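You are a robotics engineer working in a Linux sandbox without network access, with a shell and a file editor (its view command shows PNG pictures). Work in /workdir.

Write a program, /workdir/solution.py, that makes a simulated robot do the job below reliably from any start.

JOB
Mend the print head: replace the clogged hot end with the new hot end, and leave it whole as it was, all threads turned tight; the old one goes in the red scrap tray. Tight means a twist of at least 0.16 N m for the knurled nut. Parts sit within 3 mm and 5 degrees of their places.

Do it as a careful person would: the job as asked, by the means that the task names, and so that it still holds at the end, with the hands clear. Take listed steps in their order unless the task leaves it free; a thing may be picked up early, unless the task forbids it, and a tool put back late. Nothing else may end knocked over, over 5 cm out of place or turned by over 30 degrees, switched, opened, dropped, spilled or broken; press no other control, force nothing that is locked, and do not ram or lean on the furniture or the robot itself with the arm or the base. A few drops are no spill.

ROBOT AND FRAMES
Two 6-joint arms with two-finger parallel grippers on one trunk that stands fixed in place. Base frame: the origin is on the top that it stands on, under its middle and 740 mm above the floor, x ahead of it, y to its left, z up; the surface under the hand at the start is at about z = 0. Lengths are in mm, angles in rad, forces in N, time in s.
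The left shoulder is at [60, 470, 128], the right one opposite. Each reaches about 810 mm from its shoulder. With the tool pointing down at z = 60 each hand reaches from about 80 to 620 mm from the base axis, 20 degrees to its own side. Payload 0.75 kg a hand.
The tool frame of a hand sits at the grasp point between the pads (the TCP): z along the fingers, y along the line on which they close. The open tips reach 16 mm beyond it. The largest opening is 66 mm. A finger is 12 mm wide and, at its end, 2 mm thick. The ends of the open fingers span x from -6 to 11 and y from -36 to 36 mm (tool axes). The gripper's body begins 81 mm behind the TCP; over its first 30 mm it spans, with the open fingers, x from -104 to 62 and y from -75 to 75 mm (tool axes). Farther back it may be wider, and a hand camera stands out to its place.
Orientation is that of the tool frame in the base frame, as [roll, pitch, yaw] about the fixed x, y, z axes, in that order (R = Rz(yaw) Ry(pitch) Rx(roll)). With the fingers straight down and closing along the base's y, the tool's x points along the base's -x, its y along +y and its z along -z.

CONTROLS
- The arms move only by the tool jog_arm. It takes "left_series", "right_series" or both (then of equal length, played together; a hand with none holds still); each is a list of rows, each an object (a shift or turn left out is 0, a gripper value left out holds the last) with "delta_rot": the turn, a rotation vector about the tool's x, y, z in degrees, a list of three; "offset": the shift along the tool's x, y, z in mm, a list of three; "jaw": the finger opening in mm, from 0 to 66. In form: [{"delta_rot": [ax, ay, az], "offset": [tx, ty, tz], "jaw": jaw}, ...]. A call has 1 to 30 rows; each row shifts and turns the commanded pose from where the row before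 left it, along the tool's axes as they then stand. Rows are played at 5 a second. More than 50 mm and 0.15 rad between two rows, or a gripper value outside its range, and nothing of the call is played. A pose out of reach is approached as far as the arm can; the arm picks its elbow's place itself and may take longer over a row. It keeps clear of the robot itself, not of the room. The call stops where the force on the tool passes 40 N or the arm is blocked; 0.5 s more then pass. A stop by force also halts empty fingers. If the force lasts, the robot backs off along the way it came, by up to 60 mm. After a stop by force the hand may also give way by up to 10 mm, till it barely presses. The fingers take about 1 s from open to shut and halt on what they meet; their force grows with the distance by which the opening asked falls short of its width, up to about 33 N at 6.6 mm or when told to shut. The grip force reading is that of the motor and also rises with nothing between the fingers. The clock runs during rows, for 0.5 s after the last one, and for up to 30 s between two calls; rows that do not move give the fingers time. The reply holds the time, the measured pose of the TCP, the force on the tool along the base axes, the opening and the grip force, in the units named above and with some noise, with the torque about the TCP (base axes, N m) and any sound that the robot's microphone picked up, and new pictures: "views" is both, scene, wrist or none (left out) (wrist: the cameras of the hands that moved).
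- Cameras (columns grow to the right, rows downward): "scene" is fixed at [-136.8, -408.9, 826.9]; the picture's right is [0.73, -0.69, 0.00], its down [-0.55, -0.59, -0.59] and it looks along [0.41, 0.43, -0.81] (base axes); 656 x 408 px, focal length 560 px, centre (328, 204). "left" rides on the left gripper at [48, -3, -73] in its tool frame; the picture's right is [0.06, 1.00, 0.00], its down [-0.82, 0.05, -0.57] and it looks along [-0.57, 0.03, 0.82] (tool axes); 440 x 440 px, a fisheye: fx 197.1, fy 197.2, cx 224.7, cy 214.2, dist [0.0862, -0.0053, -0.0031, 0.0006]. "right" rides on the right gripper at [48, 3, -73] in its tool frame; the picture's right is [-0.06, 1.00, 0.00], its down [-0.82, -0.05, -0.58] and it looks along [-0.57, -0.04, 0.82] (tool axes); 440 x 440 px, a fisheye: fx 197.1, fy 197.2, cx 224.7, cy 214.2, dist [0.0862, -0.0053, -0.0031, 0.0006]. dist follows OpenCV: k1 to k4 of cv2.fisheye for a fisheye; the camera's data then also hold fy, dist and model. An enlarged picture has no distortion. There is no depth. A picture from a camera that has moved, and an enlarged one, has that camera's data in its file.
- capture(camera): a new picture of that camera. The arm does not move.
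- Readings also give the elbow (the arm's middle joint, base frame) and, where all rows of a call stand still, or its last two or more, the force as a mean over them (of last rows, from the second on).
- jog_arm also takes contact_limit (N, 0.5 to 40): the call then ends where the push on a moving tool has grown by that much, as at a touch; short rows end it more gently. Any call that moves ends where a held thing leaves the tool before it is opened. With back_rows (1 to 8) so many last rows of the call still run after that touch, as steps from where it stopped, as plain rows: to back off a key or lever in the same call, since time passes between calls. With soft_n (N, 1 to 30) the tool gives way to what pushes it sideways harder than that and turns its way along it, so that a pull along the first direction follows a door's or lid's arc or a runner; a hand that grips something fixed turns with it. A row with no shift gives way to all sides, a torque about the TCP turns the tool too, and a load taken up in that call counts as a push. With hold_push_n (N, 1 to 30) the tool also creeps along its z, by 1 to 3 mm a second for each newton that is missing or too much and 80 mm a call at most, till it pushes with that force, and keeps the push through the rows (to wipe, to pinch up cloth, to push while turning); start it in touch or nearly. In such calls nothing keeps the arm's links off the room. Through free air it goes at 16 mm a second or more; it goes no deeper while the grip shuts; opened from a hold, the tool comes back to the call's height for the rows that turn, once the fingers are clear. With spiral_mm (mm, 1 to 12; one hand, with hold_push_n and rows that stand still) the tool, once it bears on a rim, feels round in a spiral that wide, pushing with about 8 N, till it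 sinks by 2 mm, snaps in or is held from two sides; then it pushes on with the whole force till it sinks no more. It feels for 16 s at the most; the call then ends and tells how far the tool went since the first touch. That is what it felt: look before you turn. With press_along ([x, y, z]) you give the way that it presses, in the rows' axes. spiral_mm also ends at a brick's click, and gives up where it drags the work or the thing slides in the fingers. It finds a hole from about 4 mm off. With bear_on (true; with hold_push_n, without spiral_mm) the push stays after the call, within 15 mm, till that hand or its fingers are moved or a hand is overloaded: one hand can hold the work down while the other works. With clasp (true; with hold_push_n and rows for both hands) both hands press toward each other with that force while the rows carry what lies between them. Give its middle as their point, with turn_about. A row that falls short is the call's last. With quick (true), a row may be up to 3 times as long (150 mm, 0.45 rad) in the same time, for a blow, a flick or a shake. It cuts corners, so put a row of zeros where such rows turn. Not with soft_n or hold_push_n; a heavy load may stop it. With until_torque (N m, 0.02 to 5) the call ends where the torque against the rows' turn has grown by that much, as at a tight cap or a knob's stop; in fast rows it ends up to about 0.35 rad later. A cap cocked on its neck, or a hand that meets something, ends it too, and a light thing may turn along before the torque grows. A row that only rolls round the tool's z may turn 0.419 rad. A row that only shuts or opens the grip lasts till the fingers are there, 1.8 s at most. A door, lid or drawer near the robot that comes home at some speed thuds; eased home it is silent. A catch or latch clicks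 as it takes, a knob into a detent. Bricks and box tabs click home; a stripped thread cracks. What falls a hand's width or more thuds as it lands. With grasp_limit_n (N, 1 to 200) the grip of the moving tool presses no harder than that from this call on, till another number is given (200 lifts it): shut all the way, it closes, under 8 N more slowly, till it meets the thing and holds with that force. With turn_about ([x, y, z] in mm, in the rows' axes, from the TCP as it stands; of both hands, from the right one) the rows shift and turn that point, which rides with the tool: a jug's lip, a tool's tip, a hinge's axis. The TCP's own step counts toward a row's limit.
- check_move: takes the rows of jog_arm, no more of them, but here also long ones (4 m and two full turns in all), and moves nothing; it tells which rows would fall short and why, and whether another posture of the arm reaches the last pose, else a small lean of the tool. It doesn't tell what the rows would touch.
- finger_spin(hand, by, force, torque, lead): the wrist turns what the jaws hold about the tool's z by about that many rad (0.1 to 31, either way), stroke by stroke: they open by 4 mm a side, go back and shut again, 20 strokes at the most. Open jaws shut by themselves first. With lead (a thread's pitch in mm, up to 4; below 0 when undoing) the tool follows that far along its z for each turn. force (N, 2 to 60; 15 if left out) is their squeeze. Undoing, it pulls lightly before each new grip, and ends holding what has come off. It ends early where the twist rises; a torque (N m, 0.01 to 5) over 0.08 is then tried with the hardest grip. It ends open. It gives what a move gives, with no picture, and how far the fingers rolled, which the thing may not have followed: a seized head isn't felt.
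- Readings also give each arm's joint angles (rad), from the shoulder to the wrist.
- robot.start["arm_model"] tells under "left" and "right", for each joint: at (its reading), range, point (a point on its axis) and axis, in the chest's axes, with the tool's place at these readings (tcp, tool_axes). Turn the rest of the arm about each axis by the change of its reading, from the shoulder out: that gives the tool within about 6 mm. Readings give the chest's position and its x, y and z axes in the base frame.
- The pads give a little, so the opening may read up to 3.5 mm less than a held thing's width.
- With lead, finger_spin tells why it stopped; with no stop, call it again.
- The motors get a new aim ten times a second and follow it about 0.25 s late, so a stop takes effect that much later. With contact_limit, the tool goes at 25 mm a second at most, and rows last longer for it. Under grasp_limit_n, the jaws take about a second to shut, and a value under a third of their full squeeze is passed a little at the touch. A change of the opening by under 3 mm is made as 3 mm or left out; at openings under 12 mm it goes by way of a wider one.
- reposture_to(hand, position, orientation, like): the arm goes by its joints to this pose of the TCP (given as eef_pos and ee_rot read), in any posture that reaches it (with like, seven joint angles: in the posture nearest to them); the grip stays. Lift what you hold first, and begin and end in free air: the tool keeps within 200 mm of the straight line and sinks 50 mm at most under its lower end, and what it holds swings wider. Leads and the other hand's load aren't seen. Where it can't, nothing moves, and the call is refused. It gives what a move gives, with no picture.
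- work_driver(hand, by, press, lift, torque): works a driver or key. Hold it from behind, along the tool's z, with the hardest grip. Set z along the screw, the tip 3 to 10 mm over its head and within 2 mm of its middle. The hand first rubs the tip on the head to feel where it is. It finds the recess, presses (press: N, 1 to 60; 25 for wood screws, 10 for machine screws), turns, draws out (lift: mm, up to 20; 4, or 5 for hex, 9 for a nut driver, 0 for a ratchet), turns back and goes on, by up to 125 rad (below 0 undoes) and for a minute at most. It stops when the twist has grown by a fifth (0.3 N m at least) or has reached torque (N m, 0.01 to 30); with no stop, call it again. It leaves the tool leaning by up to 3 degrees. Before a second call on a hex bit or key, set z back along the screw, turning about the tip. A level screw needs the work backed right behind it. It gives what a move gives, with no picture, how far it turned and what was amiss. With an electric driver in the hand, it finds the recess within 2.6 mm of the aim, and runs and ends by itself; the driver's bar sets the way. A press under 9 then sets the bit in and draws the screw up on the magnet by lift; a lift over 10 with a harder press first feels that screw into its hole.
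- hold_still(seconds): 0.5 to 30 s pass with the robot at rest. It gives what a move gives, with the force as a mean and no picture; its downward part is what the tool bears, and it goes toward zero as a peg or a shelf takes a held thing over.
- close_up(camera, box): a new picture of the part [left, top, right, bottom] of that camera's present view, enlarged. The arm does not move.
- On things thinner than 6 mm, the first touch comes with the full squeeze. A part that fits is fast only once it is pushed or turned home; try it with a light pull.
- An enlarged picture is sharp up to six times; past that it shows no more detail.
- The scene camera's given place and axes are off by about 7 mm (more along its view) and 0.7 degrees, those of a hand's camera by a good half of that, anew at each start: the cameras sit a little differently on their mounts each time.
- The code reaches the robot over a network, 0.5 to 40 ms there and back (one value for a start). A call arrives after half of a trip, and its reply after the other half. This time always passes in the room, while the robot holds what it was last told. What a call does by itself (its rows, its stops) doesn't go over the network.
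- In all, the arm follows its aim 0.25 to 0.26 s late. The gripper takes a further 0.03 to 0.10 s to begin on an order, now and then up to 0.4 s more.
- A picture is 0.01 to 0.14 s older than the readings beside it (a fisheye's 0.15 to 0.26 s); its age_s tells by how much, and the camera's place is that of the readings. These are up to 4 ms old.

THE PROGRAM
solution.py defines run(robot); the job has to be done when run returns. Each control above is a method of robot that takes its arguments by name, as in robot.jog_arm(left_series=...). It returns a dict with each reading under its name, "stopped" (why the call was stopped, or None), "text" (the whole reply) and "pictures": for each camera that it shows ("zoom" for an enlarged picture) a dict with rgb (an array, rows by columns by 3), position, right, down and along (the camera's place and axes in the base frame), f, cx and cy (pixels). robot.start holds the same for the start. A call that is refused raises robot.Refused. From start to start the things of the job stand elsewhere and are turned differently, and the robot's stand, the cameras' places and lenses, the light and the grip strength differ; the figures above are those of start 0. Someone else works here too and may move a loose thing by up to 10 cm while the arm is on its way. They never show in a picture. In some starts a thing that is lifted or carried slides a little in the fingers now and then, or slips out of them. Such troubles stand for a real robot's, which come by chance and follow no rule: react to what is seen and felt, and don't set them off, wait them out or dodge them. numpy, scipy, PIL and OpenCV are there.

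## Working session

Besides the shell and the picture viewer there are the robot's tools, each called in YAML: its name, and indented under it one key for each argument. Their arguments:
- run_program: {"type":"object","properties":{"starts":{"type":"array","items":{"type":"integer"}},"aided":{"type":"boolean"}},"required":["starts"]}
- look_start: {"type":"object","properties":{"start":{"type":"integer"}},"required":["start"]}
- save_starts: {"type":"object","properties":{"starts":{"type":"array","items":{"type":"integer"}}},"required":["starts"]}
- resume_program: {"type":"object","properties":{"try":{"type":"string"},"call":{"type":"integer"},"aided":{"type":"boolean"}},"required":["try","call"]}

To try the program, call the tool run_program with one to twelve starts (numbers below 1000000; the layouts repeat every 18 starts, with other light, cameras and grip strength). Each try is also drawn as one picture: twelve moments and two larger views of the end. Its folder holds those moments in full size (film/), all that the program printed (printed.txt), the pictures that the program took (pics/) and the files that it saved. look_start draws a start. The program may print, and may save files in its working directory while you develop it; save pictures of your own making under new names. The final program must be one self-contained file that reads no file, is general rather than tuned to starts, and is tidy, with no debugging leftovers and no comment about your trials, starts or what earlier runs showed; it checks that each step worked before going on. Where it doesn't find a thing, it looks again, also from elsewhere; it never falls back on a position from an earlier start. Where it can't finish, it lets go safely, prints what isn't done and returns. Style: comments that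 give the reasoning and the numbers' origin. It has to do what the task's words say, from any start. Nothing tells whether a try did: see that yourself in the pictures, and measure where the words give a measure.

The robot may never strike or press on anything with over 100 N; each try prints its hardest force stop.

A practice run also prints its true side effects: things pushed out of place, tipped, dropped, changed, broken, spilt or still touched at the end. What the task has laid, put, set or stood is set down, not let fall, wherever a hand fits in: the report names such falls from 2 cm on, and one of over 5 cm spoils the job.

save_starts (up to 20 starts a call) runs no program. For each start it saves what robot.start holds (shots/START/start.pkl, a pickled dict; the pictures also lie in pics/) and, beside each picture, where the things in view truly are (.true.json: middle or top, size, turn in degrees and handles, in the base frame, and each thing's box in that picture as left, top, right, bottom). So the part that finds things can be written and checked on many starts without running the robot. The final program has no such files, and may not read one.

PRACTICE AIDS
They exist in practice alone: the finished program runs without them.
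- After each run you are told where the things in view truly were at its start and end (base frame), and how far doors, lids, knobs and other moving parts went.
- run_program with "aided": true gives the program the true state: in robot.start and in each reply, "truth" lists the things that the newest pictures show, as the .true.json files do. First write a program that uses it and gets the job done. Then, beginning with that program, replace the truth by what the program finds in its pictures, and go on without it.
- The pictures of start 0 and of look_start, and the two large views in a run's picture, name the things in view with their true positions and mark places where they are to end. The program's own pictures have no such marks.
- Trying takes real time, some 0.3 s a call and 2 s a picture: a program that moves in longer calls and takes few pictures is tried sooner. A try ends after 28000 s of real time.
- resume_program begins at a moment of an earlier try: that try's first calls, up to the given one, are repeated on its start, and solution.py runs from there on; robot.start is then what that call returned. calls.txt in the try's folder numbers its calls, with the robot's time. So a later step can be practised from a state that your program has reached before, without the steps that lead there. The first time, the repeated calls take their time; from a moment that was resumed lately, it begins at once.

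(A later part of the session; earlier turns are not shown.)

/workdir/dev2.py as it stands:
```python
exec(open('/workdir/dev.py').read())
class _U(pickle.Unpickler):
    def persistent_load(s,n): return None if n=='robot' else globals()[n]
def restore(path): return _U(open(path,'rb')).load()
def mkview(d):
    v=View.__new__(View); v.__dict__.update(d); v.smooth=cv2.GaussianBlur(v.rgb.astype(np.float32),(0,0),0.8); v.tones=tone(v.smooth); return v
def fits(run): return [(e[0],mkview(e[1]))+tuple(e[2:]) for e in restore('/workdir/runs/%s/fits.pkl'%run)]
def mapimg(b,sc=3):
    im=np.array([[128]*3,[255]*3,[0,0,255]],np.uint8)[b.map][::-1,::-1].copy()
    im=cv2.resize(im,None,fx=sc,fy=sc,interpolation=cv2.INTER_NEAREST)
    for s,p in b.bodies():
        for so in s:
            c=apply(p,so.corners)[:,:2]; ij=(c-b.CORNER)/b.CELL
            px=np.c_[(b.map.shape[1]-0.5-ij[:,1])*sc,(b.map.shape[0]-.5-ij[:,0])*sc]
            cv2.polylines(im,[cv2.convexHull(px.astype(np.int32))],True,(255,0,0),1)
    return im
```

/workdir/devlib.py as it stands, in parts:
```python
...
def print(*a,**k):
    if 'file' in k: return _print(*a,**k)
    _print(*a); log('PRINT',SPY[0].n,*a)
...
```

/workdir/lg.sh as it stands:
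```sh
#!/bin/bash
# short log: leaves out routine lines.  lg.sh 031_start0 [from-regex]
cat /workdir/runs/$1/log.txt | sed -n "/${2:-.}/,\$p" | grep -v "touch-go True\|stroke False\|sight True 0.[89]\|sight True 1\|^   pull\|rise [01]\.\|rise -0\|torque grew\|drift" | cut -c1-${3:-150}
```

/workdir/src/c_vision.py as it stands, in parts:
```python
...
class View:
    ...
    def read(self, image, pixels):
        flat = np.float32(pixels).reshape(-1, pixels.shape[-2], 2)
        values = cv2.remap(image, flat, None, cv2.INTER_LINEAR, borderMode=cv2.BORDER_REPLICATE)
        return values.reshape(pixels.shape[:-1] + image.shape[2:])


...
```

View /workdir/v/a.png

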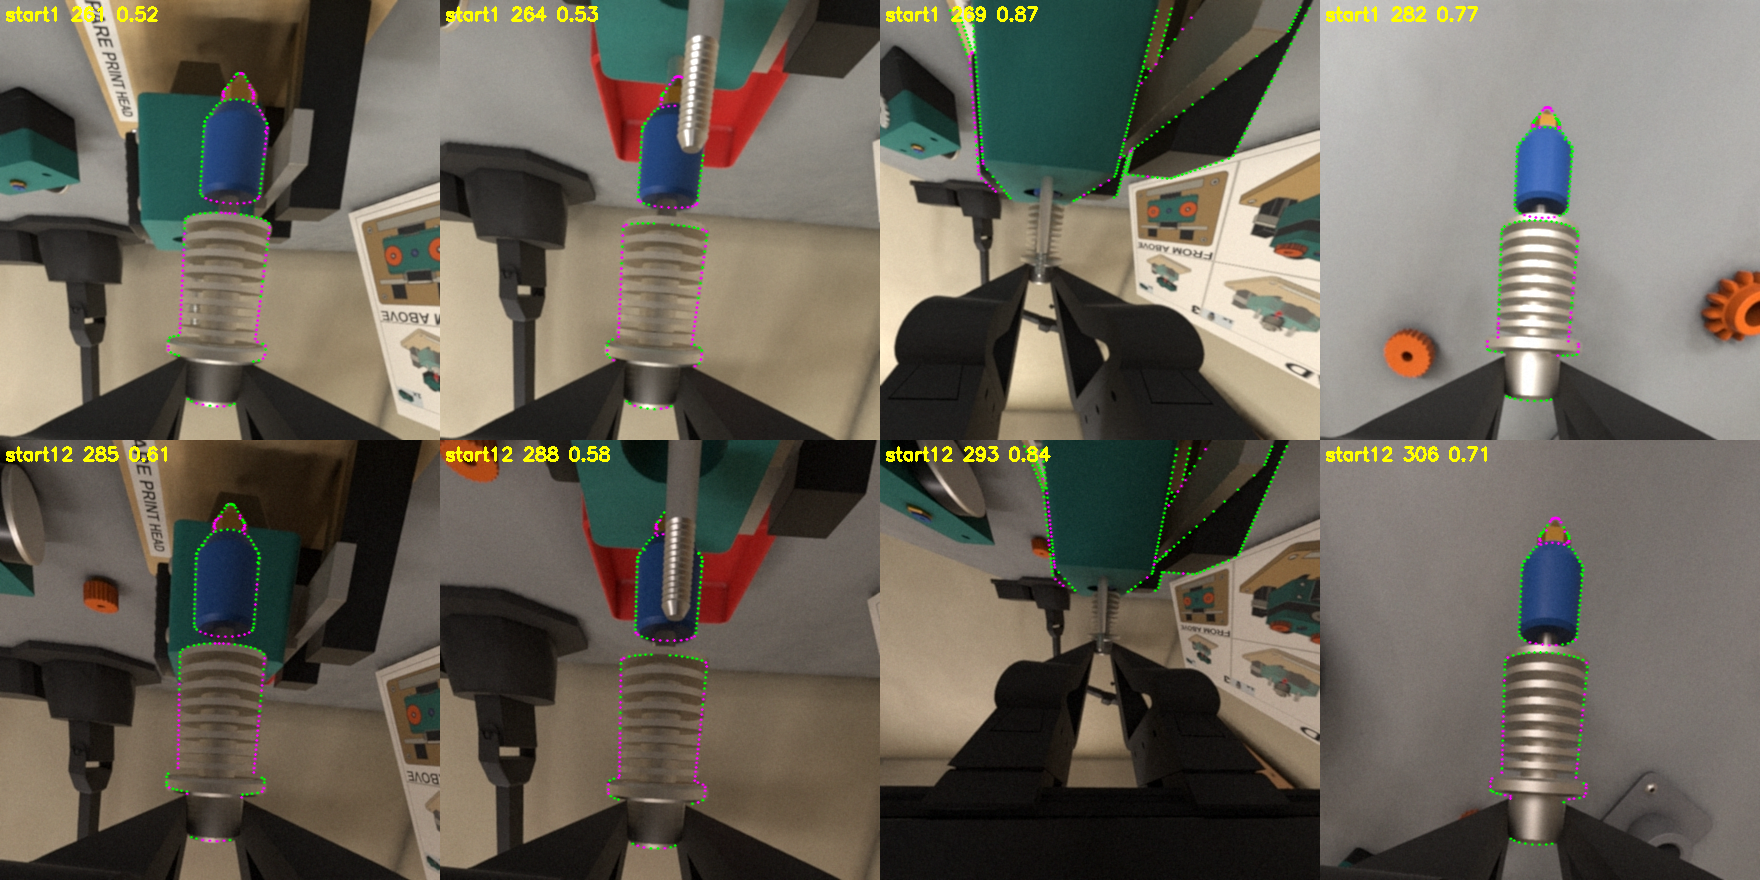

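```bash
cd /workdir && cat > t20.py <<'E'
exec(open('dev2.py').read())
run,name,a,b=sys.argv[1],sys.argv[2],int(sys.argv[3]),int(sys.argv[4])
last=None
for n,T in restore('runs/%s/truths.pkl'%run):
    if a<=n<=b:
        s=[(t['centre'],t['yaw'],t['tilt']) for t in T if t['name']==name]
        if s!=last: print(n,s)
        last=s
E
python3 t20.py 031_start1 "new hot end" 258 292; python3 t20.py 031_start12 "new hot end" 282 315;  python3 t20.py 031_start0 "new hot end" 252 282; sed -n '268,280p' runs/031_start1/calls.txt | tr '\n' ';'; ./lg.sh 031_start8 "== s5" | head -70
```

```text
258 [([130.0, 181.0, 43.0], 67.0, 84)]
259 [([247.0, 45.0, 94.0], -115.0, 4)]
262 [([240.0, -41.0, 130.0], -117.0, 3)]
265 [([238.0, -40.0, 130.0], -117.0, 4)]
266 [([237.0, -41.0, 131.0], -117.0, 4)]
267 [([241.0, -39.0, 133.0], -118.0, 5)]
268 [([244.0, -39.0, 91.0], -117.0, 7)]
270 [([240.0, -39.0, 88.0], -117.0, 7)]
271 [([240.0, -38.0, 86.0], -117.0, 7)]
272 [([239.0, -39.0, 86.0], -117.0, 7)]
273 [([239.0, -38.0, 86.0], -117.0, 7)]
274 [([241.0, -38.0, 86.0], -117.0, 7)]
275 [([241.0, -39.0, 79.0], -117.0, 7)]
276 [([241.0, -40.0, 73.0], -118.0, 8)]
277 [([241.0, -40.0, 70.0], -119.0, 6)]
278 [([242.0, -40.0, 78.0], -120.0, 5)]
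279 [([240.0, -39.0, 91.0], -120.0, 8)]
280 [([130.0, 180.0, 75.0], -118.0, 68)]
283 [([128.0, 182.0, 21.0], -130.0, 77)]
284 [([129.0, 181.0, 24.0], -130.0, 77)]
285 [([130.0, 182.0, 24.0], -130.0, 77)]
286 [([130.0, 183.0, 13.0], -131.0, 78)]
287 [([130.0, 184.0, 12.0], -137.0, 82)]
288 [([130.0, 183.0, 12.0], -140.0, 84)]
289 [([130.0, 183.0, 13.0], -146.0, 88)]
290 [([129.0, 182.0, 12.0], -138.0, 84)]
282 [([234.0, -9.0, 274.0], -1.0, 4)]
283 [([238.0, -9.0, 95.0], -1.0, 3)]
286 [([241.0, -88.0, 125.0], 0.0, 2)]
289 [([238.0, -89.0, 127.0], -1.0, 3)]
290 [([238.0, -89.0, 129.0], -1.0, 4)]
291 [([239.0, -88.0, 129.0], -2.0, 4)]
292 [([244.0, -88.0, 88.0], 0.0, 7)]
294 [([243.0, -87.0, 87.0], 0.0, 7)]
295 [([242.0, -87.0, 86.0], -1.0, 7)]
296 [([242.0, -87.0, 86.0], 0.0, 7)]
299 [([241.0, -89.0, 79.0], -1.0, 9)]
300 [([241.0, -90.0, 74.0], 0.0, 9)]
301 [([241.0, -90.0, 72.0], 1.0, 7)]
302 [([241.0, -90.0, 79.0], 2.0, 6)]
303 [([241.0, -90.0, 101.0], 2.0, 7)]
304 [([135.0, 74.0, 85.0], 33.0, 72)]
307 [([129.0, 78.0, 24.0], 33.0, 78)]
308 [([131.0, 77.0, 24.0], 33.0, 77)]
309 [([131.0, 76.0, 13.0], 33.0, 79)]
310 [([131.0, 76.0, 12.0], 33.0, 83)]
311 [([131.0, 76.0, 12.0], 33.0, 84)]
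312 [([131.0, 75.0, 13.0], 33.0, 88)]
313 [([131.0, 75.0, 12.0], 34.0, 84)]
252 [([192.0, 46.0, 156.0], 0.0, 2)]
253 [([191.0, 46.0, 94.0], 0.0, 2)]
256 [([192.0, -36.0, 129.0], 0.0, 2)]
259 [([191.0, -36.0, 129.0], 0.0, 2)]
260 [([191.0, -37.0, 128.0], 0.0, 2)]
261 [([191.0, -39.0, 129.0], 0.0, 3)]
262 [([190.0, -38.0, 88.0], 0.0, 2)]
264 [([191.0, -38.0, 87.0], 0.0, 2)]
265 [([192.0, -38.0, 88.0], 0.0, 2)]
266 [([191.0, -39.0, 81.0], 0.0, 3)]
267 [([191.0, -40.0, 67.0], 0.0, 4)]
268 [([191.0, -40.0, 56.0], 1.0, 2)]
269 [([191.0, -40.0, 55.0], 1.0, 0)]
270 [([191.0, -39.0, 55.0], 1.0, 0)]
268 448.3 s jog_arm;269 448.4 s close_up;270 449.5 s jog_arm;271 450.4 s jog_arm;272 451.3 s jog_arm;273 452.3 s jog_arm;274 453.2 s jog_arm;275 454.6 s jog_arm;276 456.1 s jog_arm;277 460.1 s jog_arm;278 461.6 s jog_arm;279 463.6 s jog_arm;280 470.5 s jog_arm;== s5 call 248 t 418
  251 measure new hot end 0.72 n126 [-4.2  3.5 -2.2  3.  -0.5 -3.3]
  253 measure new hot end 0.67 n139 [ 0.7 -0.1  0.1 -0.7  0.1  0.1]
  264 settle False 6 [-0.2  0.5 -1.4]
  265 take left new hot end w20.5 cost 1.6 at [95. 65. 11.]
  269 grip 0.84 n143 [-0.6  0.1 -0.7  0.   0.3 -0.1]
  275 release new hot end at [ 62.8 241.4  13.3]
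  278 measure new hot end 0.75 n138 [-1.1  0.8 -1.7  1.  -2.   0.5]
  280 measure new hot end 0.74 n156 [ 0.1  0.1  0.5 -0.1  0.2 -0. ]
  286 take left new hot end w14.4 cost 0.0 at [ 62. 242.  12.]
  291 grip 0.54 n102 [ 0.  -0.   1.9  0.1  2.1 -0.3]
  294 grip 0.54 n84 [-0.9  0.2  3.4 -0.1  5.2  0.2]
  297 settle False 3 [-0.4  0.4  2.5]
  305 settle False 6 [ 0.7 -0.3 -0.8]
  312 grip 0.59 n93 [-0.4  0.2 -1.3 -0.1 -4.6 -0.3]
  315 settle False 3 [-2.9 -0.4 -8.3]
   STOP 325 stopped in row 6 (left hand): the force on the tool passed its limit at 40 N (the readings are from after the stop); the commanded pose is
PRINT 325 trying again: stopped in row 6 (left hand): the force on the tool passed its limit at 40 N (the readings are from after the stop); the comma
  330 grip 0.48 n86 [0. 0. 0. 0. 0. 0.]
   MOVED 333 new hot end [75.0, 102.0, 15.0] 141.0 [74.0, 98.0, 12.0] 143.0
  335 release new hot end at [ 91.9 110.6  14.6]
  337 measure new hot end 0.76 n143 [-2.5 -5.1 -3.2 -1.7  1.2 -1.4]
  339 measure new hot end 0.75 n157 [-0.6  0.7 -0.6  0.1 -0.  -0.1]
   MOVED 344 new hot end [76.0, 98.0, 12.0] 144.0 [72.0, 99.0, 12.0] 141.0
  344 take left new hot end w14.4 cost 0.0 at [ 89. 106.  11.]
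  349 grip 0.55 n107 [ 1.9  0.9  1.8 -0.5  1.7  1.4]
  352 grip 0.59 n102 [-0.  -0.  -0.1  0.  -0.3  0.1]
  364 release new hot end at [199.  -49.4  76.2]
  369 measure new hot end 0.96 n105 [-0.2  0.5 -1.1 -1.7  1.   0. ]
== s6 call 369 t 621
  371 measure extruder 0.96 n190 [ 0.9 -1.1 -0.2  0.2  0.5 -0. ]
  373 measure extruder 0.96 n197 [ 0.3 -0.1 -0.2  0.   0.  -0. ]
  377 take right extruder w55.5 cost 0.0 at [  93. -204.   -1.]
  381 grip 0.97 n185 [-0.  -0.1 -0.4  0.1  0.1 -0.1]
  398 grip 0.98 n186 [ 0.3  0.1  2.7 -0.3  0.5 -0.1]
  411 release extruder at [198.4 -45.7  76.2]
  414 measure extruder 0.94 n147 [-0.3 -0.5  0.5 -0.4  0.3 -0. ]
== s7 call 414 t 676
  416 measure knurled nut 0.89 n95 [-0.  -2.1 -0.1  0.   0.   0. ]
  418 measure knurled nut 0.89 n136 [ 0.   0.5 -0.1 -0.   0.   0. ]
  420 take right knurled nut w23.6 cost 0.0 at [ 105. -110.   -0.]
  424 grip 0.99 n109 [-0.5 -0.2  0.2  0.1  0.2 -0.1]
  443 settle False 4 [1.4 1.  2.8]
   stroke True left 0.07 twist -0.480
PRINT 529 nut tightened to 0.23 N m
== s8 call 529 t 841
  531 measure knurled nut 0.85 n93 [-0.9  1.1 -0.1  0.1  0.  -0. ]
  533 measure knurled nut 0.89 n136 [-0.3 -0.1 -0.   0.   0.  -0. ]
  542 settle False 6 [-0.2 -1.6 -1.7]
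  543 take right knurled nut w23.6 cost 0.0 at [260.  61.  -0.]
  547 grip 0.99 n116 [-0.1 -0.1 -0.9 -0.1  1.2  0.2]
  550 settle False 3 [-0.8  0.1 -0.7]
   SOUND 568 ['heard: thud']
  573 settle False 4 [-0.6 -1.  -1.6]
PRINT 575 trying again: a nut is not between the fingers
  589 settle False 6 [ 1.  -0.9 -1.2]
PRINT 591 trying again: a nut is not between the fingers
PRINT 603 trying again: a nut is not between the fingers
  617 settle False 6 [ 0.5 -1.1  1.9]
PRINT 619 trying again: a nut is not between the fingers
PRINT 621 not done: screw on the second nut; check the print head
```

```bash
cd /workdir; wc -l src/*.py; cat mk.sh; cat src/a_geom.py src/b_models.py src/c_vision.py
```

```text
  131 src/a_geom.py
   97 src/b_models.py
  230 src/c_vision.py
   76 src/d_kin.py
  273 src/e_arm.py
  286 src/f_bench.py
  348 src/g_hands.py
  387 src/h_job.py
 1828 total
#!/bin/bash
cd /workdir; cat src/[a-z]_*.py devlib.py "$@" > solution.py; python3 -m py_compile solution.py; date
import functools
import itertools

import cv2
import numpy as np
from scipy import ndimage
from scipy.sparse.csgraph import dijkstra
from scipy.spatial.transform import Rotation

# ---------------------------------------------------------------------------
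# Frames. A pose is a 4 x 4 matrix in millimetres; angles in code are degrees
# unless a name says otherwise.
# ---------------------------------------------------------------------------


def pose(rot=None, at=(0, 0, 0)):
    t = np.eye(4)
    if rot is not None:
        t[:3, :3] = rot
    t[:3, 3] = at
    return t


def shift(x=0.0, y=0.0, z=0.0):
    return pose(at=(x, y, z))


def turn(axis, degrees):
    return pose(Rotation.from_euler(axis, degrees, degrees=True).as_matrix())


def inv(t):
    return pose(t[:3, :3].T, -t[:3, :3].T @ t[:3, 3])


def apply(t, points):
    return np.asarray(points, float) @ t[:3, :3].T + t[:3, 3]


def twist(six):
    """The pose for a shift (mm) followed by a rotation vector (rad)."""
    return pose(Rotation.from_rotvec(six[3:]).as_matrix(), six[:3])


def untwist(t):
    return np.r_[t[:3, 3], Rotation.from_matrix(t[:3, :3]).as_rotvec()]


def gap(a, b):
    """Shift and rotation vector, along the outer axes, that take pose a to b."""
    return np.r_[b[:3, 3] - a[:3, 3], Rotation.from_matrix(b[:3, :3] @ a[:3, :3].T).as_rotvec()]


def moved(t, six):
    """The inverse of gap: pose t shifted and turned along the outer axes."""
    return pose(Rotation.from_rotvec(six[3:]).as_matrix() @ t[:3, :3], t[:3, 3] + six[:3])


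def unit(v):
    return v / np.linalg.norm(v, axis=-1, keepdims=True)


def heading(v):
    return np.degrees(np.arctan2(v[1], v[0]))


def wrap(degrees):
    return (degrees + 180.0) % 360.0 - 180.0


def angle_between(a, b):
    return np.degrees(np.arccos(np.clip(unit(a) @ unit(b), -1, 1)))


def spread(mm, degrees):
    """Standard deviations of a pose: three shifts and three turns."""
    return np.r_[np.broadcast_to(mm, 3), np.radians(np.broadcast_to(degrees, 3))]


class Solid:
    """A convex solid of one material, lofted between two like polygons."""

    def __init__(self, stuff, foot, top, traced=True):
        self.stuff, self.traced = stuff, traced
        foot, top = np.array(foot, float), np.array(top, float)
        n = len(foot)
        self.corners = np.vstack([foot, top])
        self.middle = self.corners.mean(0)
        this, after = np.arange(n), (np.arange(n) + 1) % n
        cap = np.cross(foot[n // 3] - foot[0], foot[2 * n // 3 + (n == 4)] - foot[0])
        normals = unit(np.vstack([np.cross(foot[after] - foot, top - foot), cap, cap]))
        on_face = np.vstack([foot, foot[0], top[0]])
        self.normals = normals * np.sign(np.sum(normals * (on_face - self.middle), 1))[:, None]
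        self.offsets = np.sum(self.normals * on_face, 1)
        # Each edge: its two corners and the two faces that meet in it.
        self.edges = np.vstack([np.c_[this, after, this, np.full(n, n)],
                                np.c_[this + n, after + n, this, np.full(n, n + 1)],
                                np.c_[after, after + n, this, after]])

    def depth(self, eye, rays):
        """How far along each ray the solid begins; infinite for a miss."""
        slope = rays @ self.normals.T
        with np.errstate(divide="ignore", invalid="ignore"):
            reach = (self.offsets - self.normals @ eye) / slope
        enter = np.where(slope < 0, reach, -np.inf).max(1)
        leave = np.where(slope >= 0, reach, np.inf).min(1)
        return np.where((enter < leave) & (enter > 0), enter, np.inf)

    def outline(self, eye):
        """Corner pairs of the edges that bound the solid as seen from eye."""
        seen = self.normals @ eye > self.offsets
        return self.edges[seen[self.edges[:, 2]] != seen[self.edges[:, 3]], :2]


def block(stuff, xs, ys, zs, corner=0.0, traced=True):
    """A box whose upright edges are rounded with the radius corner."""
    plan = []
    for k, (x, y) in enumerate([(xs[1] - corner, ys[1] - corner), (xs[0] + corner, ys[1] - corner),
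                                (xs[0] + corner, ys[0] + corner), (xs[1] - corner, ys[0] + corner)]):
        for a in np.radians(90 * k + np.linspace(0, 90, 4 if corner else 1)):
            plan.append((x + corner * np.cos(a), y + corner * np.sin(a)))
    return Solid(stuff, *[[(x, y, z) for x, y in plan] for z in zs], traced)


def rod(stuff, radius, zs, place=np.eye(4), traced=True):
    """A cylinder along the z of place; two radii make it a cone."""
    a = np.linspace(0, 2 * np.pi, 24, endpoint=False)
    rings = [apply(place, np.c_[r * np.cos(a), r * np.sin(a), np.full(24, z)])
             for r, z in zip(np.broadcast_to(radius, 2), zs)]
    return Solid(stuff, *rings, traced)


# ---------------------------------------------------------------------------
# The parts, as measured on enlarged pictures from all sides. The print head's
# frame lies on the table under the hot end's axis, x toward the rail.
# ---------------------------------------------------------------------------

# Colours as they look beside a table of grey level 140.
COLOUR = dict(table=(140, 140, 140), wood=(165, 135, 95), label=(205, 205, 205), teal=(35, 95, 90),
              orange=(200, 90, 28), red=(160, 40, 40), blue=(45, 75, 140), brass=(190, 135, 50),
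              metal=(185, 185, 185), shiny=(160, 160, 160),
              grey=(110, 110, 112), burnt=(60, 50, 42), black=(35, 35, 35), finger=(38, 38, 38))
# How far (mm) teeth and fins make an outline stray from its model's.
ROUGH = dict(orange=0.5)
PIXEL_MIDDLE = 0.5
FISHEYE_RADIUS = 228
LENS_GAMMA = 1.0
ALONG_X = turn("y", 90)

FRAME = [block("wood", (-45, 62), (-65, 65), (0, 12), 6),
         block("label", (-41.5, -30.5), (-42, 42), (11, 12.2)),
         block("teal", (-22, 22), (-39, 39), (38, 76), 4),
         block("black", (-30, -22), (-16.4, 16.4), (40.5, 74.5)),
         block("black", (34, 54), (20, 40), (12, 70)),
         block("black", (34, 54), (-40, -20), (12, 70)),
         block("metal", (28, 34), (-56, 56), (48, 62))]
DECK = 76.0
EXTRUDER = [block("black", (-19, 19), (-39, 39), (0, 18.5), 4),
            block("teal", (-19, 19), (-39, 39), (18.5, 33), 4),
            rod("black", 15.4, (19, 31.7), shift(z=17) @ ALONG_X),
            rod("metal", 15.4, (31.7, 35.2), shift(z=17) @ ALONG_X),
            rod("metal", 9.6, (-21, -19), shift(z=20.2) @ ALONG_X)]
NUT = [rod("orange", 12.1, (5, 15))]
# A hot end's frame lies under its flange, z toward the neck.
HOT_END = [rod("brass", (1, 3.5), (-59, -55.8)), rod("brass", 3.5, (-55.8, -52.5)),
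           rod("blue", (5.3, 7.4), (-52.5, -49.9)), rod("blue", 7.4, (-49.9, -36.2)),
           rod("shiny", 10.8, (-30, 0)), rod("shiny", 14, (0, 3)), rod("shiny", 8, (3, 17))]
CLOGGED = [rod("black", (2, 7.4), (-60, -49.9)), rod("black", 7.4, (-49.9, -35.2)), rod("burnt", 10.8, (-29.4, 0)),
           rod("shiny", 14, (0, 3)), rod("burnt", 8, (3, 17))]
TRAY = [block("red", (-65, 65), (-50, 50), (0, 32), 8)]
# Only to be kept clear of: the studs, the screwed-down stand beside the head, the
# leaflet (its width and its side view) and the robot's own trunk (in the base frame).
STUD, STUD_TOP, THREAD, PITCH = 28.0, 116.0, 5.0, 0.8
FRAME += [rod("shiny", 2.5, (DECK, STUD_TOP), shift(y=side * STUD), traced=False) for side in (1, -1)]
STAND = [block("grey", (-34, 22), (112, 168), (0, 6)), rod("grey", 15, (6, 33), shift(-6, 140))]
SHEET, LEAFLET = 420.0, [(0, 0), (193, 0), (193, 265), (134, 265)]
TRUNK = [rod("grey", 48, (0, 55)), rod("black", 31, (55, 84)), block("black", (-21, 21), (-21, 21), (84, 110)),
         rod("black", (17, 65), (0, 550), shift(z=95) @ turn("y", -17))]


def placed(solids, place):
    return [Solid(s.stuff, *np.split(apply(place, s.corners), 2), s.traced) for s in solids]


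def fingers(opening, stuff="finger", back=-50.0):
    """The two wedges in the tool frame, from the tips to z = back."""
    wedges = []
    for side in (1, -1):
        rings = []
        for z in (16.0, back):
            t = (16 - z) / 30
            inner, outer = side * (opening / 2 + 3 * t), side * (opening / 2 + 1.6 + 13.9 * t)
            rings.append([(-1.4 - 10.9 * t, inner, z), (8.6 + 5.8 * t, inner, z),
                          (8.6 + 5.8 * t, outer, z), (-1.4 - 10.9 * t, outer, z)])
        wedge = Solid(stuff, *rings)
        wedge.edges = wedge.edges[wedge.edges[:, 3] != 5]
        wedges.append(wedge)
    return wedges


# What else of the hand its own camera sees: the finger roots and the rail.
PALM = [block("finger", (-40, 14), (-90, 90), (-110, -50))]



def sprinkle(solids, spacing):
    """Points all over the faces of some solids, about spacing apart."""
    points = []
    for solid in solids:
        foot, top = np.split(solid.corners, 2)
        ring = np.linspace(0, len(foot), int(np.linalg.norm(np.roll(foot, 1, 0) - foot, axis=1).sum() / spacing) + 4)
        ring = np.r_[ring, np.arange(4)] if len(foot) == 4 else ring
        foot, top = [np.stack([np.interp(ring, np.arange(len(r)), c, period=len(r)) for c in r.T], 1) for r in (foot, top)]
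        points += list(np.linspace(foot, top, int(np.linalg.norm(top - foot, axis=1).max() / spacing) + 2))
        for end in (foot, top):
            rings = int(np.linalg.norm(end - end.mean(0), axis=1).max() / spacing)
            points += list(np.linspace(end, end.mean(0, keepdims=True), rings + 2)[1:-1])
    return np.vstack(points)


# The gripper's body as the robot's data give it, the camera, and the wrist.
HAND = sprinkle([block("finger", (-104, 62), (-75, 75), (-111, -81)), block("finger", (28, 62), (-22, 22), (-81, -66)),
                 block("finger", (-18, 18), (-62, 62), (-81, -50)), block("finger", (-40, 40), (-45, 45), (-230, -111))], 20)


@functools.lru_cache(None)
def hand_points(opening):
    return np.vstack([HAND, sprinkle(fingers(opening), 7)])

# ---------------------------------------------------------------------------
# Seeing: a part's pose is found by laying its model's outline on the picture.
# ---------------------------------------------------------------------------


def tone(rgb):
    """Brightness, red-green and yellow-blue of colours, as logarithms: a step
    between two materials then stays the same under any exposure or cast. The
    12 grey levels that are added keep the grain of black things small."""
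    r, g, b = np.moveaxis(np.log(np.asarray(rgb, np.float32) + 12), -1, 0)
    return np.stack([0.5 * (r + g + b) / 3, r - g, (r + g) / 2 - b], -1)


class View:
    """One picture, with the means to go between its pixels and camera rays."""

    def __init__(self, picture):
        self.rgb = np.ascontiguousarray(picture["rgb"])
        self.size = np.array(self.rgb.shape[1::-1])
        self.focal = np.array([picture["f"], picture.get("fy", picture["f"])])
        self.centre = np.array([picture["cx"], picture["cy"]]) - PIXEL_MIDDLE
        self.dist = picture["dist"] if picture.get("model") == "fisheye" else None
        axes = np.array([picture["right"], picture["down"], picture["along"]], float).T
        self.told = pose(Rotation.from_matrix(axes).as_matrix(), picture["position"])
        self.smooth = cv2.GaussianBlur(self.rgb.astype(np.float32), (0, 0), 0.8)
        self.tones = tone(self.smooth)

    def bend(self, angle):
        return angle * np.polyval([*self.dist[::-1], 1.0], angle ** 2)

    def pixels(self, points):
        points = np.asarray(points, float)
        flat, deep = points[..., :2], points[..., 2:]
        if self.dist is None:
            return flat / np.maximum(deep, 1e-3) * self.focal + self.centre
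        off = np.linalg.norm(flat, axis=-1, keepdims=True) + 1e-9
        return flat / off * self.bend(np.minimum(np.arctan2(off, deep), 1.6)) * self.focal + self.centre

    def rays(self, pixels):
        flat = (np.asarray(pixels, float) - self.centre) / self.focal
        off = np.linalg.norm(flat, axis=-1, keepdims=True) + 1e-9
        if self.dist is None:
            angle = np.arctan(off)
        else:
            table = np.linspace(0, 1.6, 400)
            angle = np.interp(off, self.bend(table), table)
        return np.concatenate([flat / off * np.sin(angle), np.cos(angle)], -1)

    def holds(self, pixels, margin=0):
        inside = np.all((pixels >= margin) & (pixels <= self.size - 1 - margin), -1)
        if self.dist is not None:
            inside &= np.linalg.norm(pixels - self.centre, axis=-1) < FISHEYE_RADIUS - margin
        return inside

    def coloured(self, stuff):
        """The pixels of a material's hue, within 17 degrees and at least half
        as strong, after taking off the cast that the grey things show."""
        chroma = self.tones[..., 1:]
        grey = (np.linalg.norm(chroma, axis=2) < 0.35) & (self.smooth.min(2) > 45)
        chroma = chroma - (np.median(chroma[grey], 0) if grey.any() else 0)
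        wanted = tone(COLOUR[stuff])[1:]
        part = chroma @ unit(wanted)
        return (part > 0.45 * np.linalg.norm(wanted)) & (part > 0.956 * np.linalg.norm(chroma, axis=2))

    def on_level(self, camera, pixels, height):
        """Where the rays of pixels meet the level plane at a height."""
        rays = self.rays(pixels) @ camera[:3, :3].T
        return camera[:3, 3] + rays * (height - camera[2, 3]) / np.minimum(rays[..., 2:], -0.02)

    def patches(self, camera, stuff, height):
        """Each patch of a colour as its pixels' places on a level plane, and
        its area there (mm2)."""
        labels, _ = ndimage.label(ndimage.binary_opening(self.coloured(stuff), np.ones((2, 2))))
        found = []
        for number, window in enumerate(ndimage.find_objects(labels), 1):
            pixels = np.argwhere(labels[window] == number)[:, ::-1] + [window[1].start, window[0].start]
            cell = self.on_level(camera, pixels.mean(0) + np.array([[0, 0], [1, 0], [0, 1]]), height)
            area = len(pixels) * np.linalg.norm(np.cross(cell[1] - cell[0], cell[2] - cell[0]))
            found.append((self.on_level(camera, pixels, height), area))
        return found

    def read(self, image, pixels):
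        flat = np.float32(pixels).reshape(-1, pixels.shape[-2], 2)
        values = cv2.remap(image, flat, None, cv2.INTER_LINEAR, borderMode=cv2.BORDER_REPLICATE)
        return values.reshape(pixels.shape[:-1] + image.shape[2:])


def first_hit(bodies, rays):
    """Material and distance of what each camera ray meets first. A body is a
    list of solids with its pose in the camera; a ray that misses sees the table."""
    stuff = np.full(len(rays), "table", object)
    nearest = np.full(len(rays), np.inf)
    for solids, place in bodies:
        eye, local = inv(place)[:3, 3], rays @ place[:3, :3]
        for solid in solids:
            depth = solid.depth(eye, local)
            stuff[depth < nearest] = solid.stuff
            nearest = np.minimum(nearest, depth)
    return stuff, nearest


class Outline:
    """Points on the visible edges of a body, some five pixels apart, each with
    the step in tone that the two materials meeting there should make."""

    def __init__(self, view, solids, place, others):
        eye = inv(place)[:3, 3]
        points, along, middles, stuff, weight = [], [], [], [], []
        for solid in (s for s in solids if s.traced):
            ends = solid.corners[solid.outline(eye)]
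            length = np.linalg.norm(np.diff(view.pixels(apply(place, ends)), axis=1)[:, 0], axis=1)
            for (a, b), steps in zip(ends, np.clip(length / 5, 1e-3, 60)):
                count = max(1, round(steps))
                points.append(a + np.outer((np.arange(count) + 0.5) / count, b - a))
                along += [unit(b - a)] * count
                middles += [solid.middle] * count
                stuff += [solid.stuff] * count
                weight += [steps / count] * count
        points, stuff = np.vstack(points), np.array(stuff, object)
        seen = apply(place, points)
        pixels = view.pixels(seen)
        tangent = view.pixels(apply(place, points + 0.1 * np.array(along))) - pixels
        normals = unit(tangent[:, ::-1] * [1, -1] + 1e-12)
        inward = view.pixels(apply(place, 0.99 * points + 0.01 * np.array(middles))) - pixels
        normals *= -np.sign(np.sum(normals * inward, 1))[:, None]
        bodies = [(solids, place)] + list(others)
        inner, inner_depth = first_hit(bodies, view.rays(pixels - 2.0 * normals))
        outer, outer_depth = first_hit(bodies, view.rays(pixels + 2.5 * normals))
        distance = np.linalg.norm(seen, axis=1)
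        step = tone([COLOUR[s] for s in inner]) - tone([COLOUR[s] for s in outer])
        # 6 mm: an edge is hidden by what lies that much nearer than itself.
        size = np.linalg.norm(step, axis=1)
        # Polished metal may look lighter or darker than a grey that it borders.
        either = (stuff == "shiny") & (outer != "shiny") & (size < 0.3)
        keep = ((inner == stuff) & (outer != "finger") & view.holds(pixels, 5) & (seen[:, 2] > 10)
                & (np.minimum(inner_depth, outer_depth) > distance - 6) & (either | (size > 0.15)))
        self.points, self.normals, self.step = points[keep], normals[keep], step[keep]
        self.weight, self.either = np.array(weight)[keep], either[keep]
        self.slack = (np.array([ROUGH.get(s, 0) for s in stuff]) * view.focal[0] / distance)[keep]

    def likeness(self, view, pixels):
        """From 0 to 1: how well the picture shows each point's step at the
        pixels (points x candidates x 2). Shade and gloss change a step's size
        far more than its direction, so mostly the direction counts."""
        across = 2.0 * self.normals[:, None]
        step = view.read(view.tones, pixels - across) - view.read(view.tones, pixels + across)
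        size, wanted = np.linalg.norm(step, axis=2), np.linalg.norm(self.step, axis=1)[:, None] + 1e-6
        part = np.maximum(np.einsum("nkc,nc->nk", step, self.step) / wanted, 0)
        like = np.tanh(part / (0.5 * wanted)) * (part / (size + 0.02)) ** 2
        return np.where(self.either[:, None], 0.7 * np.tanh(size / 0.12), like) * view.holds(pixels, 3)

    def match(self, view, place, reach):
        """The pixel of each point's edge within reach pixels, and its likeness."""
        pixels = view.pixels(apply(place, self.points))
        steps = np.arange(-reach, reach + 0.1, 0.5)
        like = self.likeness(view, pixels[:, None] + steps[:, None] * self.normals[:, None])
        best = np.argmax(like * (1 - 0.3 * (steps / reach) ** 2), 1)
        rough = pixels + steps[best, None] * self.normals
        # The edge lies where the colour is half way between its two sides.
        fine = np.arange(-3.5, 3.6, 0.5)
        colours = view.read(view.smooth, rough[:, None] + fine[:, None] * self.normals[:, None]) ** LENS_GAMMA
        change = unit(colours[:, :3].mean(1) - colours[:, -3:].mean(1) + 1e-6)
        slope = np.maximum(np.einsum("nkc,nc->nk", colours[:, :-2] - colours[:, 2:], change), 0) ** 2 + 1e-9
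        centre = slope @ fine[1:-1] / slope.sum(1)
        return rough + centre[:, None] * self.normals, like[np.arange(len(best)), best]


class Fit:
    """A body's pose in the camera, the share of its outline that the picture
    bears out, the count of such edge points, their mean likeness over the whole
    outline, and what they tell (an inverse covariance, in the body's axes)."""

    def __init__(self, place, share=0.0, count=0, merit=0.0, known=np.zeros((6, 6))):
        self.place, self.share, self.count, self.merit, self.known = place, share, count, merit, known


def slide(view, solids, place, others, reach):
    """Moves a body across the line of sight to where its outline fits best."""
    outline = Outline(view, solids, place, others)
    if len(outline.points) < 8:
        return place
    pixels = view.pixels(apply(place, outline.points))
    span = np.arange(-reach, reach + 1, 3.0)
    shifts = np.stack(np.meshgrid(span, span), -1).reshape(-1, 2)
    score = outline.weight @ outline.likeness(view, pixels[:, None] + shifts)
    middle = apply(place, outline.points).mean(0)
    goal = view.rays(view.pixels(middle) + shifts[np.argmax(score)]) * np.linalg.norm(middle)
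    return shift(*(goal - middle)) @ place


def fit(view, solids, guess, doubt, others=(), search=0, reaches=(12, 8, 5, 3, 3)):
    """Fits a body's pose in the camera, starting from a guess that is good to
    doubt (see spread; in the body's axes). others may hide or border it."""
    place = slide(view, solids, guess, others, search) if search else guess
    result = Fit(guess)
    for reach in reaches:
        outline = Outline(view, solids, place, others)
        if len(outline.points) < 8:
            return Fit(guess)
        target, like = outline.match(view, place, reach + round(outline.slack.max()))
        trust = outline.weight * like * (like > 0.25) / (1 + outline.slack ** 2)

        def miss(t):
            return np.sum((view.pixels(apply(t, outline.points)) - target) * outline.normals, 1)

        # Blur and teeth may make all of the outline a little too wide or narrow.
        bias, priors = 0.0, np.r_[doubt, 0.3 + 0.6 * outline.slack.mean()] ** -2.0
        for _ in range(4):
            error = miss(place) + bias
            slopes = np.stack([(miss(place @ twist(1e-4 * e)) + bias - error) / 1e-4 for e in np.eye(6)] + [error * 0 + 1], 1)
            # Neighbouring points err alike, so each counts as good to 1 pixel only.
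            weight = trust / (1 + (error / (0.25 * reach + 2 * outline.slack)) ** 2)
            known = slopes.T @ (weight[:, None] * slopes)
            strayed = np.r_[untwist(inv(guess) @ place), bias]
            step = -np.linalg.solve(known + np.diag(priors), slopes.T @ (weight * error) + strayed * priors)
            place, bias = place @ twist(step[:6]), bias + step[6]
        known = known[:6, :6] - np.outer(known[6, :6], known[6, :6]) / (known[6, 6] + priors[6])
        good = (like > 0.25) & (np.abs(miss(place) + bias) < 1.5 + outline.slack)
        count, whole = outline.weight[good].sum(), outline.weight.sum()
        result = Fit(place, count / whole, count, outline.weight[good] @ like[good] / whole, known)
    return result


def merit(view, solids, place, others=()):
    """From 0 to 1: how well the picture shows a body at about this pose."""
    outline = Outline(view, solids, place, others)
    if len(outline.points) < 8:
        return 0.0
    return outline.weight @ outline.match(view, place, 4)[1] / outline.weight.sum()
```

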